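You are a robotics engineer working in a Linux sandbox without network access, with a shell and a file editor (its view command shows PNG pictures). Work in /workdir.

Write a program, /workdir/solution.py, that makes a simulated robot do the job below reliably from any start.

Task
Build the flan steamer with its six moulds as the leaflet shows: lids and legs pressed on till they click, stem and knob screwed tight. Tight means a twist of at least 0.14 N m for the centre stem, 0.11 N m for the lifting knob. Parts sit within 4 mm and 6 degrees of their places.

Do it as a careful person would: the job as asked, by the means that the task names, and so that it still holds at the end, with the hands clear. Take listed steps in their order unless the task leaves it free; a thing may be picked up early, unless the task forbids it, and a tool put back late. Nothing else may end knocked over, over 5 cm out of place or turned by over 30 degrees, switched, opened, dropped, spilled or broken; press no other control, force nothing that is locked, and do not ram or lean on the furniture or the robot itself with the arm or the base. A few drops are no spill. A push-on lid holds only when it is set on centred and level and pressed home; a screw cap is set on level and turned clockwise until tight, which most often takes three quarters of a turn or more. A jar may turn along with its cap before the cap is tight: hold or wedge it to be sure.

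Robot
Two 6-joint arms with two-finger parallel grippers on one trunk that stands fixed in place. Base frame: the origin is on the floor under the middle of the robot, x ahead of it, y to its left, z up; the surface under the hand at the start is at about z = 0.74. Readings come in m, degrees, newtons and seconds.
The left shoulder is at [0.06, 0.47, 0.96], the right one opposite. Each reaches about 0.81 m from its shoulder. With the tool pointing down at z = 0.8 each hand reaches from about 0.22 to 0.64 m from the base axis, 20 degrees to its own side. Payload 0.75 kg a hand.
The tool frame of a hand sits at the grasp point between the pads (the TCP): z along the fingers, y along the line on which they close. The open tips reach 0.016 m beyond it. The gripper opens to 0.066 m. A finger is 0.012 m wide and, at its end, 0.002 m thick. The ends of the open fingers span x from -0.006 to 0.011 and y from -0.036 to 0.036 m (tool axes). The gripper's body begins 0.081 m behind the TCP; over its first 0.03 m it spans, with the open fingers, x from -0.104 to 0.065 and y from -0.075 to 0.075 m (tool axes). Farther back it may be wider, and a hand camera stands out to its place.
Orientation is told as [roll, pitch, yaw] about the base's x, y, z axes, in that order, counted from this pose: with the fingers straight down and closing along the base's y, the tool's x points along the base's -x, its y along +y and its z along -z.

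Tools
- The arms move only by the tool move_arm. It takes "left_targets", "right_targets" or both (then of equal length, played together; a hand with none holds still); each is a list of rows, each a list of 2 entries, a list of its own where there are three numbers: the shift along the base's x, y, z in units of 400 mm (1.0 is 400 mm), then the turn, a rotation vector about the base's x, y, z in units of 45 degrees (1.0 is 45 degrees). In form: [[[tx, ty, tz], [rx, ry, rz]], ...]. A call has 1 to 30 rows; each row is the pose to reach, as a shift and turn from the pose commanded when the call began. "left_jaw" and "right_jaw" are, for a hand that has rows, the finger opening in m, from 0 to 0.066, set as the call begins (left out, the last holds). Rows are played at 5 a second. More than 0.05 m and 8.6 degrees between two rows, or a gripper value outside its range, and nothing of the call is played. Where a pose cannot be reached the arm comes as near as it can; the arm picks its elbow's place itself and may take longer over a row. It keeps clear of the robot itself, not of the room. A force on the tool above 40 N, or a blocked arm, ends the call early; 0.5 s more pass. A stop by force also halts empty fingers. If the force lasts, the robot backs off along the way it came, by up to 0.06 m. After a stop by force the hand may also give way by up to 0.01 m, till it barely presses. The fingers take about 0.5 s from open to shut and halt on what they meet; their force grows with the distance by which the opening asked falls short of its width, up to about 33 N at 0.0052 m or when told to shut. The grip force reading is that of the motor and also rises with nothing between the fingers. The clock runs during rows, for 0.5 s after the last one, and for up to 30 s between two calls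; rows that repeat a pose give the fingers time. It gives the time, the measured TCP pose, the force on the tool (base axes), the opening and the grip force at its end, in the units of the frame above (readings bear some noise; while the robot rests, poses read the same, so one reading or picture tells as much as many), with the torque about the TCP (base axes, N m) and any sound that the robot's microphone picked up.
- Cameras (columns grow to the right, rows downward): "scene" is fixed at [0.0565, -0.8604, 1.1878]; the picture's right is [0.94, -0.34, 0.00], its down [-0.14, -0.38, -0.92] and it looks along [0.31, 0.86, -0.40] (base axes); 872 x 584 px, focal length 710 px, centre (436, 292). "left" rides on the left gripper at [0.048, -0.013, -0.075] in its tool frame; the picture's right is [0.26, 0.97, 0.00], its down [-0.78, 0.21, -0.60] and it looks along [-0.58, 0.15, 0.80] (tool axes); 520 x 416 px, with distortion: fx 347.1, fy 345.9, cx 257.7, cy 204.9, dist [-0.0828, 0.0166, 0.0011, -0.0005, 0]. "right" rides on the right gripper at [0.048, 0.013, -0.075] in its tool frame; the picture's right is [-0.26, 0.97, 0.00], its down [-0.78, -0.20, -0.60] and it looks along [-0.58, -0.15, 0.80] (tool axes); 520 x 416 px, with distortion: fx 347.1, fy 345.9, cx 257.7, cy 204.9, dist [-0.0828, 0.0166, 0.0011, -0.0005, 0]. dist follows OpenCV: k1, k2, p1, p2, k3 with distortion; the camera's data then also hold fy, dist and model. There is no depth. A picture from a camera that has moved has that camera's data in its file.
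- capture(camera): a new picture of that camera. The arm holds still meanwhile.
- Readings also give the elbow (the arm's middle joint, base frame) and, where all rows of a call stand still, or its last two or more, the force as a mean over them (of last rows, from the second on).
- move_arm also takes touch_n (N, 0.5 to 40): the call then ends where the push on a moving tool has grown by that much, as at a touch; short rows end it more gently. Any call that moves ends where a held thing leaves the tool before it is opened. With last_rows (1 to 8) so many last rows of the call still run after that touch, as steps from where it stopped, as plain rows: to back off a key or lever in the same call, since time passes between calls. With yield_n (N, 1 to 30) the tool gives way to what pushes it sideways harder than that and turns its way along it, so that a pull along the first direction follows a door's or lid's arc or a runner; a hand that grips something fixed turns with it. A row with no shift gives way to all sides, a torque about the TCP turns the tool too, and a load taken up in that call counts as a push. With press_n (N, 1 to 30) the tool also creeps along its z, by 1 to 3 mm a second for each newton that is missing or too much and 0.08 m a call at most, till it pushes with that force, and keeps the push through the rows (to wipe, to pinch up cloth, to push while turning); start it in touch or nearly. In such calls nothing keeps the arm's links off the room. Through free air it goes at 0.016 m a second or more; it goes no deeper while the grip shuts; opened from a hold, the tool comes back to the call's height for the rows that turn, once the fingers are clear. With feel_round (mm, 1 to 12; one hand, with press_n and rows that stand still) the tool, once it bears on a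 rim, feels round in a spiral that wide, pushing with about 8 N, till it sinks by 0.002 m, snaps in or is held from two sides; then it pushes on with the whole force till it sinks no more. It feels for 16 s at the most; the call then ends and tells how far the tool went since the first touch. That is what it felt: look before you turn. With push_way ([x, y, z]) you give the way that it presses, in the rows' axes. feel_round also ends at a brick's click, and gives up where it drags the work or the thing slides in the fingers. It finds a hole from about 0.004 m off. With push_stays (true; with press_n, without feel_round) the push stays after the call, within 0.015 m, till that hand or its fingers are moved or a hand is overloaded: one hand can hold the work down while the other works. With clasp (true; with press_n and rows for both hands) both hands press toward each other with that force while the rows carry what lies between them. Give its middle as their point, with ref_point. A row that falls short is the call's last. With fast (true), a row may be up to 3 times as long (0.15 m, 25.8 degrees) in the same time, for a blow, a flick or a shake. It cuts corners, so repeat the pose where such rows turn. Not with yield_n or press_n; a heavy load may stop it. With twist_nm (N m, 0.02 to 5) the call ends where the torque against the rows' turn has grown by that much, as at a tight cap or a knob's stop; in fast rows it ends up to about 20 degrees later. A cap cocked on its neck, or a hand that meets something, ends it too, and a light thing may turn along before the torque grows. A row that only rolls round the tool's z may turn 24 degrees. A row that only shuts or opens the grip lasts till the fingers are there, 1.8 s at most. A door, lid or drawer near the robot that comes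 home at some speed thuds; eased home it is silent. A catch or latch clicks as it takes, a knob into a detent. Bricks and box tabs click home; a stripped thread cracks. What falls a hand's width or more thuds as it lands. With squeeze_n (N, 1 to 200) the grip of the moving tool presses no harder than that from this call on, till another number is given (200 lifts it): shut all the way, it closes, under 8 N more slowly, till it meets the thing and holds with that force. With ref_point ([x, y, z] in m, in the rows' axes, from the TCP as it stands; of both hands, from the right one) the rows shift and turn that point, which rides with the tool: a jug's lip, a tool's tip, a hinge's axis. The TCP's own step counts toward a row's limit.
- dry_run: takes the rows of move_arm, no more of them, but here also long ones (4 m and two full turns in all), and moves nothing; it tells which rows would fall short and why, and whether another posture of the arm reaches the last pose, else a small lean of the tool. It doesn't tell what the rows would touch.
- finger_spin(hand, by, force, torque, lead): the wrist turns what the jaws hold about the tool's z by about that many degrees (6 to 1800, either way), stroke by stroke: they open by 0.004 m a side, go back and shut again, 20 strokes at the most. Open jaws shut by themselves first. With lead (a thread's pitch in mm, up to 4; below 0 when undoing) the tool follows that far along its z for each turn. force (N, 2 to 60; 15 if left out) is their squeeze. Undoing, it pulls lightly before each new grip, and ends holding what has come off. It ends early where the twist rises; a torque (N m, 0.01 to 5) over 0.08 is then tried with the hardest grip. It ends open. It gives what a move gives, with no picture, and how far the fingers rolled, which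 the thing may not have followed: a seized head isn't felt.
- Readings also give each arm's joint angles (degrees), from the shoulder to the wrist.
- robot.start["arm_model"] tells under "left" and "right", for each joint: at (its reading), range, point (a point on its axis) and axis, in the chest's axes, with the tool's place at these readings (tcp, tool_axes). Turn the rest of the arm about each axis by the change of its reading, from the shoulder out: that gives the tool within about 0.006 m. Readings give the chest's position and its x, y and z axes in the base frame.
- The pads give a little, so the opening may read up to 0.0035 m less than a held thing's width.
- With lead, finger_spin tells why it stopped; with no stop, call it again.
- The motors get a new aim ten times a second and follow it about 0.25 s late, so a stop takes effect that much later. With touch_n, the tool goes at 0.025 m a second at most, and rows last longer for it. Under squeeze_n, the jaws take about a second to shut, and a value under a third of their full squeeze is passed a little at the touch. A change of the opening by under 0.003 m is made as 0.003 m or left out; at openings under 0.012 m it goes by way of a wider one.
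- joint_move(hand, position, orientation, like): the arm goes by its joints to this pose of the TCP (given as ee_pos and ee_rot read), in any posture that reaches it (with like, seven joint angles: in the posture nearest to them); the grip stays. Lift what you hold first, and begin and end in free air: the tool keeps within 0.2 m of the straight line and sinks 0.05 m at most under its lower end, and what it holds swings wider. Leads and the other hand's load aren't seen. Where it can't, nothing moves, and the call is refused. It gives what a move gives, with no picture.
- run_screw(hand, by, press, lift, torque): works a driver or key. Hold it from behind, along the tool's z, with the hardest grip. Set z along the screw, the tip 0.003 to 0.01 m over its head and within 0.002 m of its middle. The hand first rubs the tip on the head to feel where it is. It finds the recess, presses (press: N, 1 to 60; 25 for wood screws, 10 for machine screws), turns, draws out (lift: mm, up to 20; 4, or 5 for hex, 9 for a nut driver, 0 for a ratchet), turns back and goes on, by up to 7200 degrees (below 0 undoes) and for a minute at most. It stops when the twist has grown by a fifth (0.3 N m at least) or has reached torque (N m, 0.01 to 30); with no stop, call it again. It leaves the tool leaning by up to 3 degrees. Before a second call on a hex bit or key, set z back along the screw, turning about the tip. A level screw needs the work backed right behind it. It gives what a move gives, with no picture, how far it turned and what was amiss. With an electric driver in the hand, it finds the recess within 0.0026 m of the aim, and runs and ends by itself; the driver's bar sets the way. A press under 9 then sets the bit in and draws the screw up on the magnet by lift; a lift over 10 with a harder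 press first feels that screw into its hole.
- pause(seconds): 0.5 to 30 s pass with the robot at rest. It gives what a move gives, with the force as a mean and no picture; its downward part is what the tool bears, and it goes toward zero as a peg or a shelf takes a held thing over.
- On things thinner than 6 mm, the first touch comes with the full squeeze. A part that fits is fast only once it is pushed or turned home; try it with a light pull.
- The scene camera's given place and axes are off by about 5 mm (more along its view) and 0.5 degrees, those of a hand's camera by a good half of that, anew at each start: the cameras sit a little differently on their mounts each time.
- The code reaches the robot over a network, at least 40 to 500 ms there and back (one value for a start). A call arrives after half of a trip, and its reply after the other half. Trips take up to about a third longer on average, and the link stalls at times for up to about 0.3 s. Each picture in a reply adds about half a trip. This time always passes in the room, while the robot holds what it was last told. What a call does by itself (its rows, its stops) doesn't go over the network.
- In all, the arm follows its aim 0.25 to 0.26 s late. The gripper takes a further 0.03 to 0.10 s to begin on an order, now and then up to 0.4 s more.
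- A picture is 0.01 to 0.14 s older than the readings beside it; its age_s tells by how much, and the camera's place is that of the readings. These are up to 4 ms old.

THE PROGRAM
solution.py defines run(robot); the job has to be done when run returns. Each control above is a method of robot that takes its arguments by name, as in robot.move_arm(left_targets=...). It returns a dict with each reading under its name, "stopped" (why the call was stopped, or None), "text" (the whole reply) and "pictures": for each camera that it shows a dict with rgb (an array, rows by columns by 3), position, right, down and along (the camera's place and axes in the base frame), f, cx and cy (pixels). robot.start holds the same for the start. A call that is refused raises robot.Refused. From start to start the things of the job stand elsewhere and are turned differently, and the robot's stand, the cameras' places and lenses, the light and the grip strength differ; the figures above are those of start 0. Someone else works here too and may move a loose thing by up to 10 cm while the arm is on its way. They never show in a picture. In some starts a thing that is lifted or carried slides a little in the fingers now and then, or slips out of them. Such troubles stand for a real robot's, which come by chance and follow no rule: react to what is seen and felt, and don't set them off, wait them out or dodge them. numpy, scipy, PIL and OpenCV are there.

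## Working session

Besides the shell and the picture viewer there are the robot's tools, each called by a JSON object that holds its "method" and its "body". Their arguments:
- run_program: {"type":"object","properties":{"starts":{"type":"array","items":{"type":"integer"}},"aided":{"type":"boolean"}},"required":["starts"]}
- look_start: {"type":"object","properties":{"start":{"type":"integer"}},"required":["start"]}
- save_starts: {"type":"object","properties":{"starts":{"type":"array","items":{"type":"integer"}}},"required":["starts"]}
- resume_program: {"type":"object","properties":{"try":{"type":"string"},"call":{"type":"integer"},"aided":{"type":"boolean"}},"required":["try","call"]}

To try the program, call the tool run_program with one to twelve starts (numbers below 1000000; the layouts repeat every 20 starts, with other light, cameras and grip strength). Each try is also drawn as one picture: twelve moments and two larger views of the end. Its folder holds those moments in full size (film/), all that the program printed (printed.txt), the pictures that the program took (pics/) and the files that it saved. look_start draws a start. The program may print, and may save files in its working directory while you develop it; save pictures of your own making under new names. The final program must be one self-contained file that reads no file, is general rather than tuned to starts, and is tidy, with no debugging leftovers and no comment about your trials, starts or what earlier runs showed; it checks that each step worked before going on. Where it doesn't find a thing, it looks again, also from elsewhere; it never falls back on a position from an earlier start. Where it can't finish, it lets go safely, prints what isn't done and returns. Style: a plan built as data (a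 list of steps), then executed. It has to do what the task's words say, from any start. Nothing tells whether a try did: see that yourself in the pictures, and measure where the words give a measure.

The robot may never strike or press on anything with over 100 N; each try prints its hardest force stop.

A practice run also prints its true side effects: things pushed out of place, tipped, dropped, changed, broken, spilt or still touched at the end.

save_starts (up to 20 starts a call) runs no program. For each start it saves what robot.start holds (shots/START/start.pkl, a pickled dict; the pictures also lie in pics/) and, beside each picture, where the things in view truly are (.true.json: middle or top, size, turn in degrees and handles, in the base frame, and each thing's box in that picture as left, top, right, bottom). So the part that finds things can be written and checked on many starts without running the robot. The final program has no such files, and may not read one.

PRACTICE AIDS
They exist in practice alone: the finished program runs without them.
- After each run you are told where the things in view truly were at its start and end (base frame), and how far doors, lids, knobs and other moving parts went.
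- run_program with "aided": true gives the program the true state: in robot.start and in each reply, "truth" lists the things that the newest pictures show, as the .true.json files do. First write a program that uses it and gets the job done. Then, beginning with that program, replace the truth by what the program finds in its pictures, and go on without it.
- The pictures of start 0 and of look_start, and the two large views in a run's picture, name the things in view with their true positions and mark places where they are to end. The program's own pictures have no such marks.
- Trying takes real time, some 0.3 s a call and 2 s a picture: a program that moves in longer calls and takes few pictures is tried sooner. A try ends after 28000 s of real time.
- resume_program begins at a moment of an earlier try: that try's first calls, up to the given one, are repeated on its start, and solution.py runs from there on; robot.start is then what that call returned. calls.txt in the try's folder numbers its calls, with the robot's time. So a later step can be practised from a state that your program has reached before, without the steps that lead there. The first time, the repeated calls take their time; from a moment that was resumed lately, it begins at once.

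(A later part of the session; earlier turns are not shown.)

```bash
cd /workdir; cat src/40_arm.py src/60_planning.py
```

```text
# ---------------------------------------------------------------- the arms

OPEN = 0.066
HEAVY = 1.4  # load on the shoulder, in kg m, that it lifts with ease
STIFFNESS = np.array([2.4, 5.0, 5.0, 2.4, 2.4, 1.0]) / DEG
LEAD = DEG * np.array([[-0.13, -0.45, -0.35, -0.12, -0.22, -0.18], [0.13, 0.42, 0.2, 0.12, 0.2, 0.18]])
LEAD_PER_LOAD = DEG * np.array([[0, -2.28, -0.88, 0, 0, 0], [0, -0.77, -0.33, 0, 0, 0]])


class Trouble(Exception):
    """A step did not go as planned."""


class DeadEnd(Exception):
    """Trying again would not help."""


def read_pose(reply, hand):
    turn = Rotation.from_euler("xyz", reply[hand + "_ee_rot"], degrees=True).as_matrix()
    return frame(reply[hand + "_ee_pos"], turn @ FINGERS_DOWN)


def line(a, b, step, angle=7.5 * DEG):
    """Poses on the straight way from a to b, b included."""
    turn = rot_log(b[:3, :3] @ a[:3, :3].T)
    n = max(1, int(np.ceil(max(norm(b[:3, 3] - a[:3, 3]) / step, norm(turn) / angle))))
    return [frame(a[:3, 3] + k / n * (b - a)[:3, 3], rot_exp(k / n * turn) @ a[:3, :3]) for k in range(1, n + 1)]


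class Arm:
    """Moves one hand to true poses, leading each joint by its friction and sag."""

    def __init__(self, robot, belief, hand):
        start = robot.start
        self.robot, self.belief, self.hand = robot, belief, hand
        self.shoulder = np.array(start["arm_model"][hand]["point"][1]) + start["chest position"]
        self.tool = Tool(belief, self.shoulder)
        self.camera = Node(belief, self.tool, np.eye(4), spread(2.5, 3.0, 0.25, 0.25))
        self.aim = read_pose(start, hand)
        self.lead_trim = np.zeros((2, 6))
        self.load = None
        self.clicks = 0
        self.note(start)

    def note(self, reply):
        self.reading = reading = read_pose(reply, self.hand)
        self.posture = list(reply[self.hand + "_joint angles"])
        self.width = reply[self.hand + "_grip_width"]
        self.push = reply[self.hand + "_force"][2]
        self.twist = -reading[:3, 2] @ reply[self.hand + "_moment"]
        self.tool.read(reading)

    def ask(self, control, **arguments):
        """Calls the robot, and counts the clicks that it heard meanwhile."""
        try:
            reply = getattr(self.robot, control)(**arguments)
        except self.robot.Refused as refusal:
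            raise Trouble(f"{control} was refused: {refusal}") from None
        self.clicks += any(row.startswith("heard") and ("snap" in row or "click" in row)
                           for row in reply["text"].splitlines())
        return reply

    def pose(self):
        return self.tool.pose()

    def distance(self, point):
        return norm((point - self.shoulder)[..., :2])

    def has_dropped(self):
        return self.load is not None and self.width < 0.5 * HOLDS[self.load.kind].width * MM

    def burden(self, q, part):
        """The load on the joints with a part in the hand."""
        return self.tool.load(q, HOLDS[part.kind].weight if part else 0)

    def lead(self, q):
        """How far the aim must be from each joint for it to move down (row 0) or up (row 1)."""
        return self.lead_trim + LEAD + LEAD_PER_LOAD * self.burden(q, self.load)

    def joint_aim(self):
        return joints_for(self.shoulder, self.aim)

    def aim_to_push(self, force, over=None):
        """The joint aim that pushes down with about this force, along the plumb line through a reading."""
        over = self.reading if over is None else over
        q = joints_for(self.shoulder, shifted(over, (self.reading - over)[2, 3] * UP))
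        pose, axes, points = forward(self.shoulder, q)
        bend = force * (axes * cross(pose[:3, 3] - points, -UP)).sum(1) / STIFFNESS
        low, high = self.lead(q)
        return q + np.clip((low + high) / 2 + 3 * bend, low, high) + bend

    def take_aim(self):
        """Gives the arm an absolute aim where it is, so that the aim is known again."""
        pose = forward(self.shoulder, self.aim_to_push(0))[0]
        angles = Rotation.from_matrix(pose[:3, :3] @ FINGERS_DOWN).as_euler("xyz", degrees=True)
        self.aim = forward(self.shoulder, self.tool.q)[0]
        with contextlib.suppress(Trouble):
            self.note(self.ask("joint_move", hand=self.hand, position=pose[:3, 3].tolist(),
                               orientation=angles.tolist(), like=self.posture))
            self.aim = pose

    def send(self, poses, **options):
        """Plays commanded poses as rows. Gives False if the robot stopped early."""
        for first in range(0, len(poses), 30):
            batch = poses[first:first + 30]
            options[self.hand + "_targets"] = [[((p - self.aim)[:3, 3] / 0.4).tolist(),
                                                (rot_log(p[:3, :3] @ self.aim[:3, :3].T) / (45 * DEG)).tolist()]
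                                               for p in batch]
            reply = self.ask("move_arm", **options)
            self.note(reply)
            self.aim = batch[-1]
            if reply["stopped"] or "out of reach" in reply["text"]:
                self.take_aim()
                return False
        return True

    def play(self, aims, **options):
        poses = [self.aim]
        for aim in aims:
            poses += line(poses[-1], forward(self.shoulder, aim)[0], 0.048, 8.3 * DEG)
        return self.send(poses[1:], **options)

    def bear_down(self, force, rows=3, over=None):
        return self.play(np.linspace(self.joint_aim(), self.aim_to_push(force, over), rows + 1)[1:])

    def roll(self, by, step, rest=0, **options):
        """Turns the last joint alone."""
        poses = [self.aim @ frame(rotation=rot_z(a)) for a in np.linspace(0, by, 1 + int(np.ceil(abs(by) / step)))[1:]]
        return self.send(poses + poses[-1:] * rest, **options)

    def set_jaw(self, opening, rows=2):
        self.play([self.aim_to_push(0)] * rows, **{self.hand + "_jaw": float(min(opening, OPEN))})

    def follow(self, poses, rest=1, free=True, **options):
        """Takes the tool through true poses, one a row. In free air it learns from where it comes to rest."""
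        path = [self.tool.q]
        for q in map(self.tool.reading_for, poses):
            # Under a heavy load the shoulder jams if its aim runs far ahead.
            climb = np.interp(self.burden(path[-1], self.load)[1], (1.2, 1.32, HEAVY, 1.5), (7, 2, 0.7, 0.3)) * DEG
            path += list(np.linspace(path[-1], q, 2 + int(max(0, path[-1][1] - q[1]) / climb))[1:])
        aims, at, bias, way = [], self.tool.q, self.joint_aim() - self.tool.q, np.zeros(6)
        for q in path[1:]:
            low, high = self.lead(q)
            moving = np.abs(q - at) > 0.025 * DEG
            way = np.where(moving, np.sign(q - at), way)
            lead = np.select([way > 0, way < 0], [high, low], np.clip(bias, 0.75 * low + 0.25 * high, 0.25 * low + 0.75 * high))
            if not aims and np.abs(lead - bias).max() > 0.3 * DEG:
                aims.append(at + bias + 0.8 * (lead - bias))
            at = np.where(moving, q, at)
            aims.append(at + lead)
        done = self.play(aims + aims[-1:] * rest, **options)
        if self.has_dropped() or not done:
            raise Trouble("a part slipped out" if self.has_dropped() else "a move was stopped")
        if free:
            miss = np.clip(path[-1] - self.tool.q, -0.25 * DEG, 0.25 * DEG)
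            self.lead_trim = 0.75 * self.lead_trim + 0.35 * miss * [way < 0, way > 0]

    def go(self, pose, step=0.02, **options):
        """A straight move of the tool."""
        self.follow(line(self.pose(), pose, step), **options)

    def sink(self, poses, point):
        """A short way down. Where the forearm is about level, the shoulder's friction would spoil it:
        then the shoulder stays still, and the tool tilts a little about a point of it instead."""
        axis, angles = rot_z(bearing(poses[0][:3, 3] - self.shoulder))[:, 1], np.linspace(-1.5, 1.5, 11) * DEG

        def tilted(pose, angle):
            pivot = frame(apply(pose, point))
            return pivot @ frame(rotation=rot_exp(angle * axis)) @ inverse(pivot) @ pose

        def sparing(pose):
            shoulders = [self.tool.reading_for(tilted(pose, angle))[1] for angle in angles]
            return tilted(pose, np.interp(self.tool.q[1], shoulders, angles))

        self.follow(map(sparing, poses) if self.tool.q[1:3].sum() < 97 * DEG else poses, rest=2, free=False)

    def settle(self, pose, point, within, free=True):
        """Moves to a pose again and again till a point of the tool is this near to its place."""
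        for _ in range(6):
            miss = apply(self.pose(), point) - apply(pose, point)
            if norm(miss[:2]) < within and abs(miss[2]) < 1.5 * MM:
                return
            self.go(pose, 0.01, free=free)

    def finger_corners(self):
        spans = np.array([[[0, self.width / 2, 0]], [[0, -self.width / 2, 0]]])
        return (FINGERS + spans) * (1, SIDE[self.hand], 1)

    def picture(self):
        return self.ask("capture", camera=self.hand)["pictures"][self.hand]

    def look(self):
        """A new view from the hand's camera, without the fingers."""
        view = View(self.picture(), self.camera, self.width).recalled()
        for corners in self.finger_corners():
            outer = corners[0] + 0.6 * (corners[0] - corners[1])
            for piece in (np.vstack([corners[:4], outer, corners[-2:]]), corners[3:]):
                hull = cv2.convexHull(view.project(piece, self.camera.relative()).round().astype(np.int32))
                cv2.fillConvexPoly(view.clear, hull, 0)
                cv2.polylines(view.clear, [hull], True, 0, 9)
        return view

    def find_camera(self):
        """Learns where the camera sits from the outline of the open fingers; tells if they were seen."""
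        picture = self.picture()
        self.camera.local = inverse(self.reading) @ picture_pose(picture)
        points, tangents = [], []
        for corners in self.finger_corners():
            for a, b, n in zip(corners, corners[1:], (30, 6, 40)):
                points.append(a + np.linspace(0.1, 0.9, n)[:, None] * (b - a))
                tangents.append(np.tile((b - a) / norm(b - a), (n, 1)))
        lines = np.vstack(points), np.vstack(tangents), np.ones(152)
        return fit_outlines(View(picture, self.camera, self.width), lambda: {self.tool: lines}, 0.8, 40) > 0.8


# ---------------------------------------------------------------- grips and ways

class Hold(NamedTuple):
    """How a kind of part is held and put in its place. Lengths are in mm."""
    height: float  # middle of the pads' contact on the part's axis
    depth: float  # how far the fingertips reach past it
    lowest: float  # the fingertips stay above this height of the part
    width: float  # opening when it is held
    opening: float  # opening to take it and to let it go
    entries: tuple = (0,)  # heights over its place at which it must find its way in
    rest: float = 0  # height over its place at which it lies before it is pressed or screwed
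    stir: float = 1  # radius of the circles in which it feels for its way in
    grip_turns: int = 24  # turns in which it can be taken
    place_turns: int = 24  # turns in which it fits its place
    easy_lean: float = 15  # lean of the hand, in degrees, that does it little harm
    press: float = 37  # the most that it is pushed with to make it click, in N as read
    weight: float = 0.06  # as the joints feel it, in kg


HOLDS = {
    "base": Hold(21, 5.5, 15.5, 5, 22, place_turns=3, easy_lean=25, weight=0.6),
    "mould": Hold(38, 12, 10, 51, 66, (6.5,), stir=0, easy_lean=30, weight=0.12),
    "lid": Hold(16.5, 4.5, 12, 16, 34, (6,), 1.5, stir=2.5, weight=0.02),
    "leg": Hold(60, 10, 40, 12.5, 28, (9,), 1.3, press=18),
    "pin": Hold(74.5, 3.5, 69, 4.5, 28),
    "shelf": Hold(16, 8, 7.5, 21.6, 36, (9,), place_turns=3, weight=0.6),
    "stem": Hold(124, 12, 100, 22.8, 40, (90.5, 12.5), 3.4, easy_lean=10, weight=0.13),
    "knob": Hold(19, 7, 9, 38.5, 54, (11,), 6, stir=2.5, grip_turns=8),
}
TURNS = np.arange(24) * 15 * DEG
LEANS = DEG * np.array(sorted({sign * a for a in (0, 4, 8, 12, 16, 20, 25, 30, 36, 42, 48, 54, 60) for sign in (1, -1)},
                              key=abs))
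STAND_EDGE = (0.165, 0.845)  # x and z of the upper front edge of the robot's own stand
HOVER = 0.045
LEAST_BEND = 33 * DEG


def grip_pose(hold, turn, lean, off_axis=PAD_MIDDLE):
    """The tool's pose in the frame of the part that it holds."""
    axes = tool_axes(turn, lean)
    height = max(hold.height, hold.lowest + hold.depth * np.cos(lean) + 6 * abs(np.sin(lean)))
    return frame(height * MM * UP - axes @ (off_axis, 0, TIP - hold.depth * MM), axes)


def hand_points(opening):
    """Points on the fingers, the gripper's body and the camera, in the tool frame."""
    points = [(48 + x, y, -62) for x in (-12, 12) for y in (-25, -10, 10, 25)]
    for z in (17, 11, 4, -4, -14, -24, -35, -47, -60, -72):
        back, front, thick = (np.interp(-z, (-17, 16, 35, 60), sizes)
                              for sizes in ((-2.5, -13, -20, -22), (10, 16, 23, 26), (3, 15, 32, 42)))
        points += [(x, side * (opening / MM / 2 + y), z) for x in np.linspace(back, front, 3)
                   for y in np.linspace(0, thick, 3) for side in (1, -1)]
    points += [(x, y, z) for i, x in enumerate(np.linspace(-104, 65, 12)) for j, y in enumerate(np.linspace(-75, 75, 11))
               for z in ((-81, -111, -160) if i in (0, 11) or j in (0, 10) else (-81,))]
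    return MM * np.array(points)


def part_points(part):
    """Points on a held part, in the tool frame."""
    ring = np.array([rot_z(a)[:, 0] for a in TURNS[::3]])
    discs = part.shape.discs
    return apply(part.relative(), (discs[:, None, :3] + discs[:, None, 3:] * ring).reshape(-1, 3))


def column_gap(points, columns, most):
    """The least distance from the points to the columns, up to most."""
    reach = columns[:, 3:] + most
    columns = columns[(columns[:, :3] + reach > points.min(0)).all(1) & (columns[:, :2] - reach < points.max(0)[:2]).all(1)]
    points = points[points[:, 2] < columns[:, 2].max(initial=0) + most]
    beside = np.hypot(points[:, :1] - columns[:, 0], points[:, 1:2] - columns[:, 1]) - columns[:, 3]
    above = points[:, 2:] - columns[:, 2]
    return np.where((beside > 0) & (above > 0), np.hypot(beside, above), np.maximum(beside, above)).min(initial=most)


class Planner:
    """Judges poses and ways of one arm, as the room is now, leaving one part out of account.
    A lenient one accepts a straighter arm and narrower gaps."""

    def __init__(self, room, arm, without=None, lenient=False):
        self.arm = arm
        self.least_bend, self.least_gap = (LEAST_BEND - 9 * DEG, 0.5 * MM) if lenient else (LEAST_BEND, 3 * MM)
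        self.most_stoop = 69.5 if lenient else 68
        self.leaflet, self.leaflet_half = inverse(room.leaflet[0]), room.leaflet[1] + 0.01
        rims = MAP[::3, ::3][np.abs(room.in_tray[::3, ::3]) < 3.5 * MM]
        self.columns = np.vstack([room.columns(without), np.c_[rims[:, :2], np.tile((0.752, 0.004), (len(rims), 1))],
                                  (*arm.shoulder[:2], 1.0, 0.08)])

    def clearance(self, pose, points, most=0.03):
        _, _, joints = forward(self.arm.shoulder, joints_for(self.arm.shoulder, pose))
        forearm = np.linspace(joints[2], joints[3], 8)[3:] - 0.045 * UP
        points = np.vstack([apply(pose, points), forearm])
        ahead, aside, up = apply(self.leaflet, points).T
        to_leaflet = np.max([0.42 * up - 0.91 * ahead, np.abs(aside) - self.leaflet_half, up - 0.28], 0).min()
        to_stand = (points[:, ::2] - STAND_EDGE).max(1).min()
        return min(column_gap(points, self.columns, most), to_leaflet, to_stand, points[:, 2].min() - TRAY_Z + 5 * MM)

    def strain(self, pose):
        """How awkward a pose is for the arm; infinite if it cannot work there."""
        q = self.arm.tool.reading_for(pose) / DEG
        if not (q[1] < self.most_stoop and self.least_bend / DEG < q[2] < 155
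                and abs(q[3]) < 75 and 10 < q[4] < 118 and abs(q[5]) < 160):
            return np.inf
        return 0.15 * (q[5] / 90) ** 2 + 0.3 * (q[3] / 45) ** 2 + (max(0, 45 - q[2]) / 14) ** 2

    def cost(self, pose, points, rise):
        """Strain at the pose and above it, plus a cost for coming near to things."""
        strain = max(self.strain(pose), self.strain(shifted(pose, rise * UP)))
        gap = self.clearance(pose, points, 0.014) if strain < np.inf else 0
        return strain + 3 * (1 - gap / 0.014) ** 2 if gap > self.least_gap else np.inf

    def place_costs(self, kind, place, grip):
        """The cost of putting a part on its place in each of TURNS."""
        hold = HOLDS[kind]
        points, rise = hand_points(hold.opening * MM), (hold.entries[0] + 12) * MM
        return np.array([self.cost(place @ frame(rotation=rot_z(turn)) @ grip, points, rise) for turn in TURNS])

    def best_grip(self, part, place):
        """The best grip that takes the part to its place, or None."""
        hold, pose = HOLDS[part.kind], part.pose()
        points, best = hand_points(hold.opening * MM), (np.inf, None)
        for lean in LEANS:
            least = (lean / DEG / hold.easy_lean) ** 2 * (1 if lean > 0 else 1.5)
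            if least > best[0]:
                continue
            there = self.place_costs(part.kind, place, grip_pose(hold, 0, lean))
            there = least + np.tile(there.reshape(hold.place_turns, -1).min(0), hold.place_turns)
            for k in range(0, 24, 24 // hold.grip_turns):
                grip = grip_pose(hold, TURNS[k], lean)
                if there[k] < best[0]:
                    best = min(best, (there[k] + self.cost(pose @ grip, points, HOVER), grip), key=lambda entry: entry[0])
        return best[1]

    def best_turn(self, place):
        """The turn on its place that suits the held part best."""
        part = self.arm.load
        every = 24 // HOLDS[part.kind].place_turns
        costs = self.place_costs(part.kind, place, inverse(part.relative()))[::every]
        if costs.min() == np.inf:
            raise Trouble(f"the {part.kind} cannot be put there as it is held")
        return frame(rotation=rot_z(TURNS[::every][costs.argmin()]))

    def within_reach(self, pose):
        """The pose with the fingers swung outward as far as the arm needs to get there."""
        axis = -rot_z(bearing(pose[:3, 3] - self.arm.shoulder))[:, 1]
        for lean in np.arange(0, 60, 2) * DEG:
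            leaned = frame(pose[:3, 3], rot_exp(axis * lean) @ pose[:3, :3])
            if self.arm.tool.reading_for(leaned)[2] > LEAST_BEND - 2 * DEG:
                return leaned
        raise Trouble("a place is out of reach")

    def route(self, goal, opening):
        """Poses up from here, across as low as is safe, and down to the goal."""
        arm, here = self.arm, self.arm.pose()
        points = np.vstack([hand_points(opening)] + ([part_points(arm.load)] if arm.load else []))
        for level in np.arange(0.80, 1.03, 0.0125):
            ends = [self.within_reach(shifted(pose, max(0, level - apply(pose, points)[:, 2].min()) * UP))
                    for pose in (here, goal)]
            a, b = (joints_for(arm.shoulder, end) for end in ends)
            rows = 2 + int(max(np.abs(b - a).max() / (7 * DEG), norm((ends[1] - ends[0])[:3, 3]) / 0.03))
            across = [forward(arm.shoulder, q)[0] for q in np.linspace(a, b, rows)]
            if all(self.clearance(pose, points) > 0.018 for pose in across):
                return line(here, ends[0], 0.03) + across + line(ends[1], goal, 0.025)
        raise Trouble("there is no free way")

    def viewpoints(self, point, distance):
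        """Free poses from which the hand's camera sees a point, from different sides, best first."""
        arm, points, found = self.arm, hand_points(OPEN), []
        camera = arm.camera.local
        for turn, lean in itertools.product(TURNS, (-15 * DEG, 0, 20 * DEG)):
            axes = tool_axes(turn, lean)
            pose = frame(point - axes @ (camera[:3, 3] + distance * camera[:3, 2]), axes)
            if self.strain(pose) < np.inf and pose[2, 3] > 0.83 and self.clearance(pose, points) > 0.02:
                found.append((self.strain(pose) + lean, turn, pose))
        chosen = []
        for _, turn, pose in sorted(found, key=lambda entry: entry[0]):
            if all(abs(wrap(turn - other)) > 55 * DEG for other, _ in chosen):
                chosen.append((turn, pose))
        return [pose for _, pose in chosen]
```

```bash
cd /workdir; sed -n 1,300p src/70_job.py
```

```text
# ---------------------------------------------------------------- the work

# Poses of the left hand, mirrored for the right, that look over the table from above everything on it:
# x, y, z, yaw and lean.
SURVEY = [(0.30, 0.15, 0.98, 30, 0), (0.42, 0.22, 0.97, 75, 0), (0.40, 0.10, 0.96, 0, 0), (0.36, 0.12, 0.98, -70, 0),
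          (0.28, 0.25, 1.0, 0, -10), (0.47, 0.36, 1.0, 0, 0), (0.46, 0.32, 1.0, -125, 0), (0.28, 0.45, 1.0, 0, -10)]
REST = SURVEY[-1]
SEEN = 0.55  # share of a part's outline that must lie on edges of the picture
NUDGES = MM * np.array([(0, 0, 0), (0, 0, 0), (1.8, 0, 0), (-1.8, 0, 0), (0, 1.5, 0), (0, -1.5, 0)])
TOUCH = 6  # the least push, in N as read, that is more than the joints' friction
WRIST_FRICTION = 0.06
ATTEMPTS = 12


def stirring(pose, top, bottom, radius):
    """Poses that lower the fingertips from top to bottom over a pose while the wrist swings them in circles."""
    steps = np.arange(26) if radius else np.array([0, 3, 22, 25])
    heights = np.interp(steps, (0, 3, 22, 25), (top + 1.5, top - 1.2, top - 2.7, bottom)) * MM
    swings = np.interp(steps, (0, 2, 6, 10, 18, 22), (0, 0.5, 0.5, 1, 1, 0)) * radius * MM / HAND
    wrist = frame(apply(pose, (0, 0, -HAND)))
    return [wrist @ frame(height * UP, rot_exp(swing * rot_z(step * 45 * DEG)[:, 0])) @ inverse(wrist) @ pose
            for step, height, swing in zip(steps, heights, swings)]


def hand_pose(arm, x, y, z, yaw, lean):
    return frame((x, -SIDE[arm.hand] * y, z), tool_axes(SIDE[arm.hand] * yaw * DEG, lean * DEG))


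class Slot:
    """A place for a part, on another part or on the table."""

    def __init__(self, carrier, local):
        self.carrier, self.local = carrier, local

    def pose(self):
        return self.carrier.pose() @ self.local if self.carrier else self.local

    def place(self):
        return self.pose()[:3, 3]


class Builder:
    def __init__(self, robot):
        self.belief = Belief()
        self.arms = [Arm(robot, self.belief, hand) for hand in ("right", "left")]
        self.room = Room(self.belief)
        self.in_work = self.slot = None
        self.attempt = 0

    # -------- moving about

    def nearer_arm(self, point):
        return min(self.arms, key=lambda arm: arm.distance(point))

    def use(self, arm):
        """Lets this arm work, with the other one out of the way."""
        if arm is not self.arm:
            self.travel(hand_pose(self.arm, *REST))
            self.arm = arm

    def travel(self, goal, opening=None):
        """Takes the hand to a pose, and sets its opening where that is safe."""
        arm = self.arm
        if opening is not None and opening < arm.width - 3 * MM:
            arm.set_jaw(opening, 1)
        arm.follow(Planner(self.room, arm, arm.load).route(goal, arm.width), rest=2)
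        if opening is not None and opening > arm.width + 3 * MM:
            arm.set_jaw(opening, 1)

    def rise(self, by):
        arm = self.arm
        arm.go(Planner(self.room, arm).within_reach(shifted(arm.pose(), by * UP)), 0.01, free=False)

    # -------- seeing

    def sight(self, view, parts, sigmas, about=None, need=SEEN, tries=16):
        """Fits parts to a view, allowing that the first, which carries the others, has moved by sigmas.
        Gives the share of their outline that matched, or None if they are not in view."""
        known = self.belief.snapshot()
        parts[0].loosen(sigmas, about)
        share = fit(view, parts, self.room.parts, need, tries)
        if share is None or share < need:
            self.belief.restore(known)
        return share

    def sight_steamer(self, view, without=None):
        """Follows the steamer, which slides on the table when it is touched."""
        parts = [part for part in self.room.steamer() if part is not without]
        for across, turn, tries in ((2, 1.5, 16), (7, 7, 80), (20, 25, 300)):
            share = self.sight(view, parts, spread(across, 0.3, 0.05, turn), tries=tries)
            if share is None or share >= SEEN:
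                return share is not None
        return False

    def find_steamer(self):
        """Looks from high up for the steamer, which someone may have moved."""
        arm, base, parts = self.arm, self.room.base, self.room.steamer()
        was = base.relative()
        self.rise(0.08)
        for pose in Planner(self.room, arm).viewpoints(base.place() + 0.05 * UP, 0.34)[:3]:
            self.travel(pose)
            view = arm.look()
            for shift in [np.zeros(3)] + [rot_z(turn) @ (0.07, 0, 0) for turn in TURNS[::3]]:
                base.put(None, shifted(was, shift), np.zeros(6))
                if (self.sight(view, parts, spread(20, 1.5, 0.2, 25), need=0.65, tries=200) or 0) >= 0.65:
                    return
            base.put(None, was, spread(1, 1, 0.1, 1))
        raise Trouble("the steamer was not found")

    def sight_load(self, view):
        """Follows the held part, which may have slid between the pads or been twisted in them."""
        part, pads = self.arm.load, self.arm.pose() @ frame((PAD_MIDDLE, 0, 8 * MM))
        known, held, hold = self.belief.snapshot(), part.local, HOLDS[part.kind]
        best = self.sight(view, [part], spread(0.1, 0.1, 0.1, 0.05), need=0.5) or 0
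        slide = (3 * MM, 0.3 * MM, 4 * MM, 0.3 * DEG, 6 * DEG, 0)
        guesses = [(0, slide, pads, 0.5), (0, doubt(part.kind, 2.5, 4, 4, 8), None, 0.63)]
        guesses += [(sunk, slide, pads, 0.55) for sunk in np.arange(8, part.shape.height / MM - hold.height + hold.depth - 8, 8)]
        for sunk, sigmas, about, least in guesses:
            if best < (0.5 if sunk else 0.57):
                fitted, need = (self.belief.snapshot(), part.local), max(least, best + 0.12)
                self.belief.restore(known)
                part.local = held @ frame(-sunk * MM * UP)
                if (share := self.sight(view, [part], sigmas, about, need, 150) or 0) >= need:
                    best = share
                else:
                    self.belief.restore(fitted[0])
                    part.local = fitted[1]

    def sight_loose(self, view, target):
        """Checks that a part and its neighbours are where they were."""
        for part in sorted(self.room.parts, key=lambda part: norm(part.place() - target.place())):
            tops = apply(part.pose(), part.shape.discs[:, :3])
            rim = (tops[:, None] + part.shape.discs[:, None, 3:] * np.vstack([np.eye(3)[:2], -np.eye(3)[:2]])).reshape(-1, 3)
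            neighbour = (not part.rides_on(self.room.base) and norm(part.place() - target.place()) < 0.16
                         and view.shows(rim).mean() > 0.8)
            if part is target or neighbour:
                share = self.sight(view, [part], doubt(part.kind, 3, 0.3, 0.05, 4), need=0.5, tries=24)
                if (share or 0) < 0.5 if part is target else share is not None and share < 0.33:
                    self.room.forget(part)
                    raise Trouble(f"a {part.kind} is not where it was")

    @contextlib.contextmanager
    def looking_back(self):
        """Work on earlier views sets the arms' readings back; this restores the present ones."""
        try:
            yield self.room
        finally:
            for arm in self.arms:
                arm.tool.read(arm.reading)

    def search(self, kind, spots):
        """Looks closely at one spot after the other, from several sides, till a lost part of the kind is found."""
        missing = len(self.room.lost)
        for spot in spots:
            spot = np.array([*spot[:2], TRAY_Z + 0.015])
            self.use(self.nearer_arm(spot))
            views = []
            for pose in Planner(self.room, self.arm).viewpoints(spot, 0.26)[:3]:
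                self.travel(pose, OPEN)
                views.append(self.arm.look())
                with self.looking_back() as room:
                    room.locate(kind, views, around(spot, 0.15))
                if len(self.room.lost) < missing:
                    return

    def table_spots(self, first):
        """Spots that together cover the table, nearest to a point first."""
        table = MAP[self.room.in_table > 0]
        low, high = table.min(0), table.max(0)
        return sorted((np.array([x, y, TRAY_Z]) for x in np.linspace(low[0] + 0.07, high[0], 3)
                       for y in np.linspace(low[1], high[1], 6)), key=lambda spot: norm(spot - first))

    def survey(self, step):
        """Looks over the table with both hands and finds everything on it."""
        views, higher = [], 0.012 * (self.attempt % 4) * UP
        for arm in self.arms:
            arm.take_aim()
            for yaw in (0, 30, -30):
                arm.go(hand_pose(arm, *REST[:3], yaw, REST[4]), 0.04, rest=2)
                if arm.find_camera():
                    break
        for arm in self.arms:
            for place in SURVEY:
                arm.go(shifted(hand_pose(arm, *place), higher), 0.04, rest=2)
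                views.append(arm.look())
        with self.looking_back() as room:
            if room.base in room.lost:
                room.read_table(views)
                room.calibrate(views)
            room.read_table(views)
            hints = {kind: room.locate(kind, views, room.in_table > -0.2) for kind in COUNTS}
        for part in list(room.lost):
            self.search(part.kind, hints[part.kind])
        room.pins = [part.place() for part in room.loose("leg") + room.loose("stem")]

    # -------- handling a part

    def close_on(self, hold):
        self.arm.set_jaw(0)
        if abs(self.arm.width - hold.width * MM) > 3.5 * MM:
            raise Trouble("the fingers did not close on the part")

    def take(self, part, grip):
        arm, hold = self.arm, HOLDS[part.kind]
        self.in_work = part
        self.travel(shifted(part.pose() @ grip, HOVER * UP), hold.opening * MM)
        self.sight_loose(arm.look(), part)
        arm.go(part.pose() @ grip, 0.012, rest=2)
        if (self.sight(arm.look(), [part], doubt(part.kind, 0.7, 0.2, 0.05, 1), need=0.45) or 0) < 0.3:
            raise Trouble(f"a {part.kind} is not between the fingers")
        arm.settle(part.pose() @ grip, np.zeros(3), 1.0 * MM)
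        self.close_on(hold)
        held = inverse(arm.pose()) @ part.pose()
        held[1, 3] -= apply(held, hold.height * MM * UP)[1]
        part.put(arm.tool, held, doubt(part.kind, 0.6, 0.5, 0.4, 1))
        arm.load = part
        self.slide_nearer(part)
        self.rise(0.025)

    def slide_nearer(self, part):
        """Slides a gripped part toward the arm, as far as there is room, while it is too heavy to lift out there."""
        arm, room = self.arm, self.room
        free = room.free_for(part, 5 * MM) & (room.in_table > 0.03)
        level = shifted(arm.pose(), -8 * MM * UP)
        while arm.burden(arm.tool.q, part)[1] > HEAVY and (allowed := free & around(part.place(), 0.025)).any():
            step = (room.best_spot(allowed, arm.distance(MAP))[:3, 3] - part.place()) * (1, 1, 0)
            if arm.distance(part.place() + step) > arm.distance(part.place()) - 6 * MM:
                break
            level = shifted(level, step)
            arm.go(level, 2.5 * MM, free=False)

    def let_go(self, carrier, local, sigmas):
        arm, part = self.arm, self.arm.load
        arm.bear_down(0)
        arm.load = None
        arm.set_jaw(HOLDS[part.kind].opening * MM)
        part.put(carrier, local, sigmas)

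    def turn_for(self, place):
        return Planner(self.room, self.arm, self.arm.load, lenient=True).best_turn(place)

    def set_down(self, spot):
        """Puts the held part on a free spot."""
        arm, part, turn = self.arm, self.arm.load, self.turn_for(spot)
        self.travel(shifted(spot @ turn @ inverse(part.relative()), 0.025 * UP))
        self.sight_load(arm.look())
        arm.go(shifted(spot @ turn @ inverse(part.relative()), -3 * MM * UP), 0.005, rest=2, free=False)
        self.let_go(None, frame((*part.place()[:2], spot[2, 3]), (spot @ turn)[:3, :3]), doubt(part.kind, 1, 0.3, 0.1, 1))
        self.rise(0.035)
        self.sight_loose(arm.look(), part)

    def handy_spot(self, arm, part):
        """A free spot for a part, well within an arm's reach."""
        room, radius = self.room, part.shape.radius
        allowed = room.free_for(part, 0.025) & (room.in_table > radius) & ~around(room.base.place(), 0.13 + radius)
        return room.best_spot(allowed, np.abs(arm.distance(MAP) - 0.42) + 0.2 * norm(MAP - part.place())
                              - 2 * np.minimum(room.gaps(part) - radius, 0.06))

    def choices(self, kind):
        """Loose parts of a kind with an arm to take them, best first: the nearer arm, then the part last handled,
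        then the side that has more of them, then the nearest."""
        if not self.room.loose(kind):
            self.search(kind, self.table_spots(self.room.last_seen.get(kind, self.room.base.place())))
        parts = self.room.loose(kind)
        if not parts:
            raise DeadEnd(f"no {kind} was found")
        nearer = {part: self.nearer_arm(part.place()) for part in parts}

        def rank(choice):
            part, arm = choice
            return (arm is not nearer[part], part is not self.in_work, -list(nearer.values()).count(arm),
                    arm.distance(part.place()))

        return sorted(itertools.product(parts, self.arms), key=rank)

    def next_move(self, kind, slots):
        """An arm, a part, a grip, and the slot that the grip suits; failing that, a handier spot for the part."""
        for lenient in (False, True):
            for part, arm in self.choices(kind):
                planner = Planner(self.room, arm, part, lenient)
                shared = any(self.nearer_arm(other.place()) is not arm for other in self.room.loose(kind))
                places = sorted(slots, key=lambda slot: arm.distance(slot.place()), reverse=not shared)
                with contextlib.suppress(Trouble):
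                    spot = self.handy_spot(arm, part)
                    places += [Slot(None, spot)] * bool(norm(spot[:3, 3] - part.place()) > 0.03 and kind != "stem")
                for place in places:
                    if (grip := planner.best_grip(part, place.pose())) is not None:
                        return arm, part, grip, place
        raise Trouble(f"there is no way to take a {kind} to its place")

    def fetch(self, kind, slots):
        """Takes up a part of the kind with a grip that suits one of the slots, which it gives."""
        for _ in range(2 + COUNTS[kind]):
            arm, part, grip, place = self.next_move(kind, slots)
            self.use(arm)
            self.take(part, grip)
            if place in slots:
```

```bash
cd /workdir; sed -n 301,560p src/70_job.py; cat src/90_dev.py
```

```text
                return place
            self.set_down(place.pose())
        raise Trouble(f"no {kind} can be taken to its place")

    def insert(self, slot):
        """Brings the held part into its place, by sight, and feels and sees that it went in."""
        arm, part = self.arm, self.arm.load
        hold, planner = HOLDS[part.kind], Planner(self.room, arm, part, lenient=True)

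        def goal(height, nudge=np.zeros(3)):
            pose = shifted(slot.pose(), height * MM * UP) @ inverse(part.relative())
            return shifted(pose, rot_z(bearing(pose[:3, 0])) @ nudge)

        def look():
            view = arm.look()
            self.sight_load(view)
            return self.sight_steamer(view)

        def height():
            return ((part.place() - slot.place())[2] + tilt(part.pose()) * part.shape.radius) / MM

        self.travel(planner.within_reach(goal(hold.entries[0] + 22)))
        arm.take_aim()
        seen = look()
        for entry in hold.entries:
            depth = max(entry - 6, hold.rest - 1.5)
            inside = (entry + max(depth, hold.rest)) / 2
            for nudge in NUDGES:
                if planner.strain(goal(entry + 4)) == np.inf:
                    raise Trouble(f"the {part.kind} has turned too far in the fingers")
                arm.go(goal(entry + 4), 0.008, free=False)
                if not look() and not seen:
                    self.find_steamer()
                    raise Trouble("the steamer was not where it had been")
                tip = part.relative()[:3, 3]
                arm.settle(goal(entry + 3, nudge), tip, 0.7 * MM, entry == hold.entries[0])
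                arm.sink(stirring(goal(0, nudge), entry, depth, hold.stir), tip)
                if height() > inside and arm.push < TOUCH and not arm.clicks:
                    arm.sink(stirring(goal(-min(height() - depth, 5), nudge), entry, depth, hold.stir), tip)
                look()
                if arm.clicks or height() < inside and norm((part.place() - slot.place())[:2]) < 3.5 * MM:
                    break
            else:
                raise Trouble(f"the {part.kind} does not go in")
        if depth > hold.rest:
            arm.go(goal(hold.rest - 1.5), 0.003, rest=2, free=False)

    def press(self, most):
        """Pushes down harder and harder till there is a click, and keeps the hand from drifting aside."""
        arm, start, pull = self.arm, self.arm.reading, np.zeros(3)
        for force in range(6, 48, 3):
            drift = (arm.reading - start)[:3, 3]
            pull = pull - 0.4 * drift * (1, 1, 0)
            if arm.clicks or arm.push > most or drift[2] < -10 * MM or not arm.bear_down(force, 2, shifted(start, pull)):
                break
        arm.bear_down(0, 4)

    def press_pin(self, leg):
        """Pushes a leg with the fingertips on its shoulder, as it would slide through a grip on its side."""
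        arm, hold = self.arm, HOLDS["pin"]
        axes = inverse(leg.pose())[:3, :3] @ arm.pose()[:3, :3]
        turn = bearing(axes[:, 1]) - np.pi / 2
        grip = grip_pose(hold, turn, np.arcsin(axes[:, 2] @ rot_z(turn)[:, 0]))
        arm.go(leg.pose() @ grip, 0.008)
        self.sight_steamer(arm.look())
        arm.settle(leg.pose() @ grip, np.zeros(3), 0.8 * MM)
        self.close_on(hold)
        self.press(hold.press)
        arm.set_jaw(hold.opening * MM)
        if not arm.clicks:
            raise Trouble("the leg did not click")

    def check_seated(self, part, local):
        """Looks whether a part that was let go sits in its place."""
        view = self.arm.look()
        self.sight_steamer(view, part)
        for sigmas in (np.zeros(6), doubt(part.kind, 4, 4, 6, 4)):
            if (self.sight(view, [part], sigmas, need=0.5, tries=60) or 0) >= 0.5:
                off = inverse(local) @ part.relative()
                if norm(off[:2, 3]) < 2.5 * MM and abs(off[2, 3]) < 2.5 * MM and tilt(off) < 4 * DEG:
                    return
                break
        raise Trouble(f"the {part.kind} does not sit in its place")

    # -------- the kinds of step

    def set_up(self, step):
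        """Stands the base where both arms can work on it."""
        room = self.room
        right, left = (arm.distance(MAP) for arm in self.arms)
        allowed = ((room.in_table > 0.05) & (room.in_tray < -0.087) & (room.gaps(room.base) > 0.09)
                   & (MAP[..., 0] > STAND_EDGE[0] + 0.135))
        spot = room.best_spot(allowed, np.maximum(right + 0.03, left) + 3 * np.maximum(np.minimum(left, right) - 0.55, 0))
        if not self.arm.load:
            self.fetch("base", [Slot(None, spot)])
        self.set_down(spot)
        self.in_work = None

    def open_slots(self, step):
        steamer = self.room.steamer()
        slots = [Slot(carrier, frame(np.multiply(place, MM))) for carrier in steamer if carrier.kind == step.carrier
                 for place in step.places]
        return [slot for slot in slots
                if not any(part.kind == step.kind and norm(part.place() - slot.place()) < 0.012 for part in steamer)]

    def put_on(self, step):
        """Fills the step's places; a part that is to click is pressed home."""
        hold = HOLDS[step.kind]
        while slots := self.open_slots(step):
            if not self.arm.load:
                self.slot = self.fetch(step.kind, slots)
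            arm, part = self.arm, self.arm.load
            slot = Slot(self.slot.carrier, self.slot.local @ self.turn_for(self.slot.pose()))
            arm.clicks = 0
            try:
                self.insert(slot)
                if step.click:
                    self.press(hold.press)
            except Trouble:
                if not (step.click and arm.clicks):
                    raise
            if step.click and not arm.clicks and part.kind != "leg":
                raise Trouble(f"the {part.kind} did not click")
            local = slot.local if step.click else shifted(slot.local, hold.rest * MM * UP)
            self.let_go(slot.carrier, local, doubt(part.kind, 0.6, 0.7, 0.4, 1))
            if step.click and not arm.clicks:
                self.press_pin(part)
            self.rise(0.035)
            if not step.click:
                self.check_seated(part, local)
            self.in_work = None

    def creep(self, need):
        """Turns on in small steps; tells whether the twist rose well over what is needed."""
        arm, twists_felt = self.arm, [0, 0]
        arm.bear_down(9)
        while arm.tool.q[5] < 167 * DEG and len(twists_felt) < 48 and max(twists_felt) < 2 * need:
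            arm.roll(2 * DEG, 2 * DEG, 2)
            twists_felt.append(arm.twist - WRIST_FRICTION)
        return max(twists_felt) >= 2 * need or len(twists_felt) >= 48 and sorted(twists_felt)[-3] > 1.4 * need

    def tighten(self, step):
        """Screws a part down, stroke by stroke, bearing on it so that the steamer does not turn along."""
        part, hold = next(part for part in self.room.steamer() if part.kind == step.kind), HOLDS[step.kind]

        def upright(arm):
            """The grip from straight above that leaves the wrist the longest stroke."""
            stand = frame(part.place(), rot_z(bearing(part.pose()[:, 0])))
            poses = [stand @ grip_pose(hold, turn, 0, 0) for turn in TURNS[::3]]
            return min(poses, key=lambda pose: abs(arm.tool.reading_for(pose)[5] + 140 * DEG))

        self.use(max(self.arms, key=lambda arm: min(arm.tool.reading_for(upright(arm))[2], 40 * DEG)))
        arm = self.arm
        self.travel(Planner(self.room, arm).within_reach(shifted(upright(arm), 0.04 * UP)), hold.opening * MM)
        for stroke in range(12):
            view = arm.look()
            self.sight_steamer(view, part)
            self.sight(view, [part], doubt(part.kind, 0.4, 0.7, 0.3, 6), need=0.5)
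            arm.roll(arm.tool.reading_for(upright(arm))[5] - arm.tool.q[5] + 1e-6, 20 * DEG)
            arm.settle(upright(arm), np.zeros(3), 0.7 * MM)
            self.close_on(hold)
            arm.bear_down(9)
            start = arm.tool.q[5]
            tight = not arm.roll(160 * DEG - start, 11 * DEG, twist_nm=0.1) and self.creep(step.twist)
            if tight and part.relative()[2, 3] > (step.places[0][2] + 0.75 * hold.rest) * MM:
                print(f"The {part.kind} jams above its place and is turned back.")
                arm.roll(-160 * DEG - arm.tool.q[5], 11 * DEG)
                tight = False
            part.local = part.local @ frame(rotation=rot_z(start - arm.tool.q[5]))
            part.put(part.parent, part.relative(), doubt(part.kind, 0.4, 0.8, 0.3, 3))
            arm.bear_down(0)
            arm.set_jaw(hold.opening * MM)
            if tight:
                self.rise(0.04)
                return
        raise Trouble(f"the {part.kind} does not get tight")

    # -------- when something goes wrong

    def recover(self):
        """Frees the hand, so that the part in work is taken anew, and finds what has just been lost."""
        arm, part = self.arm, self.in_work
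        if arm.has_dropped():
            self.room.forget(part)
            arm.load = None
        elif part and isinstance(part.parent, Part):
            part.put(None, part.pose(), doubt(part.kind, 2, 1, 1, 2))
        if not arm.load:
            arm.set_jaw(arm.width + 0.016)
        self.rise(0.03)
        if arm.load and part.kind != "base" and (part.kind != "stem" or self.attempt % 2):
            self.set_down(self.handy_spot(arm, part))
        for part in list(self.room.lost):
            if part.kind in self.room.last_seen and not arm.load:
                self.search(part.kind, [self.room.last_seen[part.kind]])

    def carry_out(self, step):
        for self.attempt in range(ATTEMPTS):
            try:
                return getattr(self, step.action)(step)
            except Trouble as trouble:
                print(f"{step.action} {step.kind}: {trouble}")
            for _ in range(2):
                with contextlib.suppress(Trouble):
                    self.recover()
                    break
        raise DeadEnd(f"{ATTEMPTS} attempts failed")

    def stand_back(self):
        """Sets down whatever is held and takes the hand clear."""
        with contextlib.suppress(Trouble):
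            if self.arm.load:
                self.set_down(self.handy_spot(self.arm, self.arm.load))
        with contextlib.suppress(Trouble):
            self.travel(hand_pose(self.arm, *REST))


# ---------------------------------------------------------------- the job, as the leaflet shows it

class Step(NamedTuple):
    action: str  # the method of Builder that does it
    kind: str
    carrier: str = None  # the kind of part that it goes on
    places: list = ()  # its places on each such part, in mm
    click: bool = False
    twist: float = 0.0  # in N m


PLAN = [
    Step("survey", "parts"),
    Step("set_up", "base"),
    Step("put_on", "mould", "base", [seat + 13.6 * UP for seat in SEATS]),
    Step("put_on", "lid", "mould", [36 * UP], click=True),
    Step("put_on", "leg", "base", [peg + 13 * UP for peg in PEGS], click=True),
    Step("put_on", "shelf", "base", [81 * UP]),
    Step("put_on", "stem", "base", [14.4 * UP]),
    Step("tighten", "stem", "base", [14.4 * UP], twist=0.14),
    Step("put_on", "mould", "shelf", [seat + 3.6 * UP for seat in SEATS]),
    Step("put_on", "lid", "mould", [36 * UP], click=True),
    Step("put_on", "knob", "stem", [147 * UP]),
    Step("tighten", "knob", "stem", [147 * UP], twist=0.11),
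]


def run(robot):
    builder, to_do = Builder(robot), list(PLAN)
    try:
        while to_do:
            builder.carry_out(to_do[0])
            to_do.pop(0)
        print("The steamer is built.")
    except DeadEnd as reason:
        print(f"Stopped: {reason}. Not done:", ", ".join(f"{step.action} {step.kind}" for step in to_do))
    finally:
        builder.stand_back()
# ---------------------------------------------------------------- DEV ONLY
import pickle, time, traceback, os, functools
np.set_printoptions(precision=1,suppress=True,linewidth=190)
class Recorder:
    def __init__(s, robot):
        s.robot=robot; s.start=robot.start; s.Refused=robot.Refused; s.log=[]; s.n=0; s.t=0; s.truth=None; s.first=0
    def __getattr__(s, name):
        def call(**kw):
            r=getattr(s.robot,name)(**kw); s.n+=1; s.t=r.get('t',s.t)
            q=dict(r); q['pictures']={c:{**p,'rgb':cv2.imencode('.webp',np.asarray(p['rgb']),[cv2.IMWRITE_WEBP_QUALITY,90])[1]} for c,p in r.get('pictures',{}).items()}
            s.log.append((name,dict(kw),q))
            extra=[l for l in r['text'].split('\n') if not l.startswith(('t:','left_','right_','chest','taken')) and "joints allow" not in l and not l.startswith("stops so far")]
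            if extra or r['stopped']: print('  #%d'%s.n,name,'STOP' if r['stopped'] else '',r['stopped'] or '',' | '.join(extra)[:200])
            return r
        return call
    def save(s):
        pickle.dump(({**s.start,'pictures':{}},s.log,s.first),open('rec.pkl','wb'))
def draw(view,parts,others=None,k=1,crop=None,flip=True):
    im=cv2.resize(np.ascontiguousarray(view.rgb[...,::-1]),None,fx=k,fy=k,interpolation=cv2.INTER_CUBIC);U=[]
    for c in cv2.findContours((view.clear<.5).astype(np.uint8),cv2.RETR_LIST,cv2.CHAIN_APPROX_SIMPLE)[0]: cv2.polylines(im,[(c*k).astype(np.int32)],True,(0,0,160))
    for p in parts:
        o=outline(view,p,parts if others is None else others,3.0)
        if len(o[0])==0: continue
        uv=(view.project(apply(p.pose(),o[0]))+.5)*k-.5;U.append(uv)
        for u in uv.round().astype(int):
            if 0<=u[0]<im.shape[1] and 0<=u[1]<im.shape[0]: im[u[1]:u[1]+1+(k>2),u[0]:u[0]+1+(k>2)]=(0,255,0)
    if crop and U:
        U=np.vstack(U);c=(U.min(0)+U.max(0))/2
        im=cv2.getRectSubPix(im,crop,(float(round(c[0])),float(round(c[1]))))
    return im[::-1,::-1].copy() if flip else im
class Dev: robot=None; builder=None; step=0; resume=None; saving=True; stop_after=99; limit=4000; maps={}
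def _ids():
    d={id(v):('g',k) for k,v in globals().items() if isinstance(v,type) and v.__module__==Arm.__module__}
    d.update({id(v):('s',k) for k,v in SHAPES.items()}); d[id(Dev.robot)]=('r',0)
    r=Dev.builder.room
    if True: d[id(r.in_tray)]=('m',0); d[id(r.in_table)]=('m',1)
    return d
def save_state():
    if not Dev.saving: return
    ids=_ids()
    class P(pickle.Pickler):
        def persistent_id(s,o): return ids.get(id(o))
    r=Dev.builder.room
    if r.in_tray is not None and not os.path.exists('maps.pkl'): pickle.dump((r.in_tray,r.in_table),open('maps.pkl','wb'))
    with open('state%d.pkl'%Dev.robot.n,'wb') as f: P(f).dump((Dev.builder,Dev.step,Dev.robot.n))
def load_state(path,robot):
    maps=pickle.load(open(os.path.dirname(path)+'/maps.pkl','rb'))
    class U(pickle.Unpickler):
        def persistent_load(s,i): return {'g':lambda:globals()[i[1]],'s':lambda:SHAPES[i[1]],'r':lambda:robot,'m':lambda:maps[i[1]]}[i[0]]()
    Dev.builder,Dev.step,robot.n=U(open(path,'rb')).load(); robot.first=robot.n
    Dev.builder.room.__dict__.setdefault('pins',[])
    return Dev.builder
def say(*a): print('%4d %4.0fs'%(Dev.robot.n,Dev.robot.t),*a,flush=True)
def hook(cls,name,before=None,after=None):
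    f=getattr(cls,name)
    @functools.wraps(f)
    def g(*a,**k):
        if before and Dev.robot: before(*a,**k)
        r=f(*a,**k)
        if after and Dev.robot: after(r,*a,**k)
        return r
    setattr(cls,name,g)
def mm(p): return (np.asarray(p)/MM).round(1)
def grip_text(part,grip):
    a=(part.pose()@grip)[:3,:3];yaw=bearing(a[:,1])-np.pi/2
    return 'yaw %.0f lean %.0f'%(wrap(yaw)/DEG,np.arcsin(a[:,2]@rot_z(yaw)[:,0])/DEG)
def _step(b,step):
    Dev.step=[i for i,s in enumerate(PLAN) if s is step][0]; say('=====',step.action,step.kind,'cpu %.0f'%time.process_time())
    if Dev.step>Dev.stop_after: raise Trouble('dev stop')
    if Dev.step: save_state()
def _look(v,arm):
    v.n=Dev.robot.n
    if Dev.robot.t>Dev.limit: raise KeyboardInterrupt
def _sight(r,b,view,parts,sig,*a,**k):
    say('   sight',parts[0].kind,len(parts),'s%.1f'%(sig[0]/MM),None if r is None else '%.2f'%r,mm(parts[0].relative()[:3,3]))
    if Dev.saving: cv2.imwrite('v%04d.jpg'%view.n,draw(view,[p for p in b.room.parts if p in parts or p is b.arm.load or p.rides_on(b.room.base)],b.room.parts))
def _parts(r,b,*a):
    for k in COUNTS: print('   ',k,*[(p.place()[:2]/MM).round().astype(int) for p in b.room.parts if p.kind==k])
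    print('    lost',[p.kind for p in b.room.lost],'leaflet',mm(b.room.leaflet[0][:2,3]),'%.0f %.2f'%(bearing(b.room.leaflet[0][:,0])/DEG,b.room.leaflet[1]))
hook(Builder,'__init__',after=lambda r,b,*a:setattr(Dev,'builder',b))
hook(Builder,'carry_out',_step)
hook(Arm,'look',after=_look)
hook(Builder,'sight',after=_sight)
hook(Builder,'survey',after=_parts)
hook(Builder,'fetch',lambda b,*a:save_state())
hook(Builder,'search',lambda b,kind,spots:say('SEARCH',kind,mm(spots[0]) if len(spots) else None))
hook(Builder,'take',lambda b,part,grip:say('take',part.kind,b.arm.hand,mm(part.place()),grip_text(part,grip)))
hook(Builder,'close_on',after=lambda r,b,h:say('  closed %.1f'%(b.arm.width/MM)))
hook(Builder,'insert',lambda b,slot:say(' insert',mm(slot.place()),grip_text(b.arm.load,inverse(b.arm.load.relative()))),
     lambda r,b,slot:say('  in',mm(b.arm.load.place()-slot.place()),'tilt %.1f'%(tilt(b.arm.load.pose())/DEG),'push %.1f'%b.arm.push))
hook(Builder,'set_down',lambda b,spot:say(' set_down',mm(spot[:3,3])))
hook(Arm,'settle',after=lambda r,a,pose,point,*k:say('  settled',mm(apply(a.pose(),point)-apply(pose,point)),'q',(a.tool.q/DEG).round().astype(int)))
hook(Arm,'sink',after=lambda r,a,poses,point:say('  sunk',mm(apply(a.pose(),point)-apply(poses[-1],point)),'push %.1f'%a.push))
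hook(Arm,'bear_down',after=lambda r,a,force,*k:force and say('   bear %d push %.1f'%(force,a.push),mm(a.pose()[:3,3])))
hook(Arm,'roll',after=lambda r,a,by,*k,**kw:say('   roll %.0f q6 %.0f twist %.2f push %.0f z %.1f'%(by/DEG,a.tool.q[5]/DEG,a.twist,a.push,a.pose()[2,3]/MM)))
hook(Builder,'check_seated',after=lambda r,b,part,local:say('  seated',mm((inverse(local)@part.relative())[:3,3])))
final_run=run
def run(robot):
    Dev.robot=robot=Recorder(robot)
    with open('log.txt','w') as f, contextlib.redirect_stdout(f):
        try:
            if Dev.resume:
                b=load_state(Dev.resume,robot)
                try:
                    for step in PLAN[Dev.step:]: b.carry_out(step)
                    print('The steamer is built.')
                finally: b.stand_back()
            else: final_run(robot)
        except BaseException: traceback.print_exc(file=f)
        say('END cpu %.0f'%time.process_time())
    L=[l[:90] for l in open('log.txt').read().splitlines() if not l.startswith(' ') and not l[:1].isdigit()]
    print('\n'.join(L if len(L)<8 else L[:4]+['...%d'%len(L)]+L[-3:]))
    if Dev.saving: robot.save()
```

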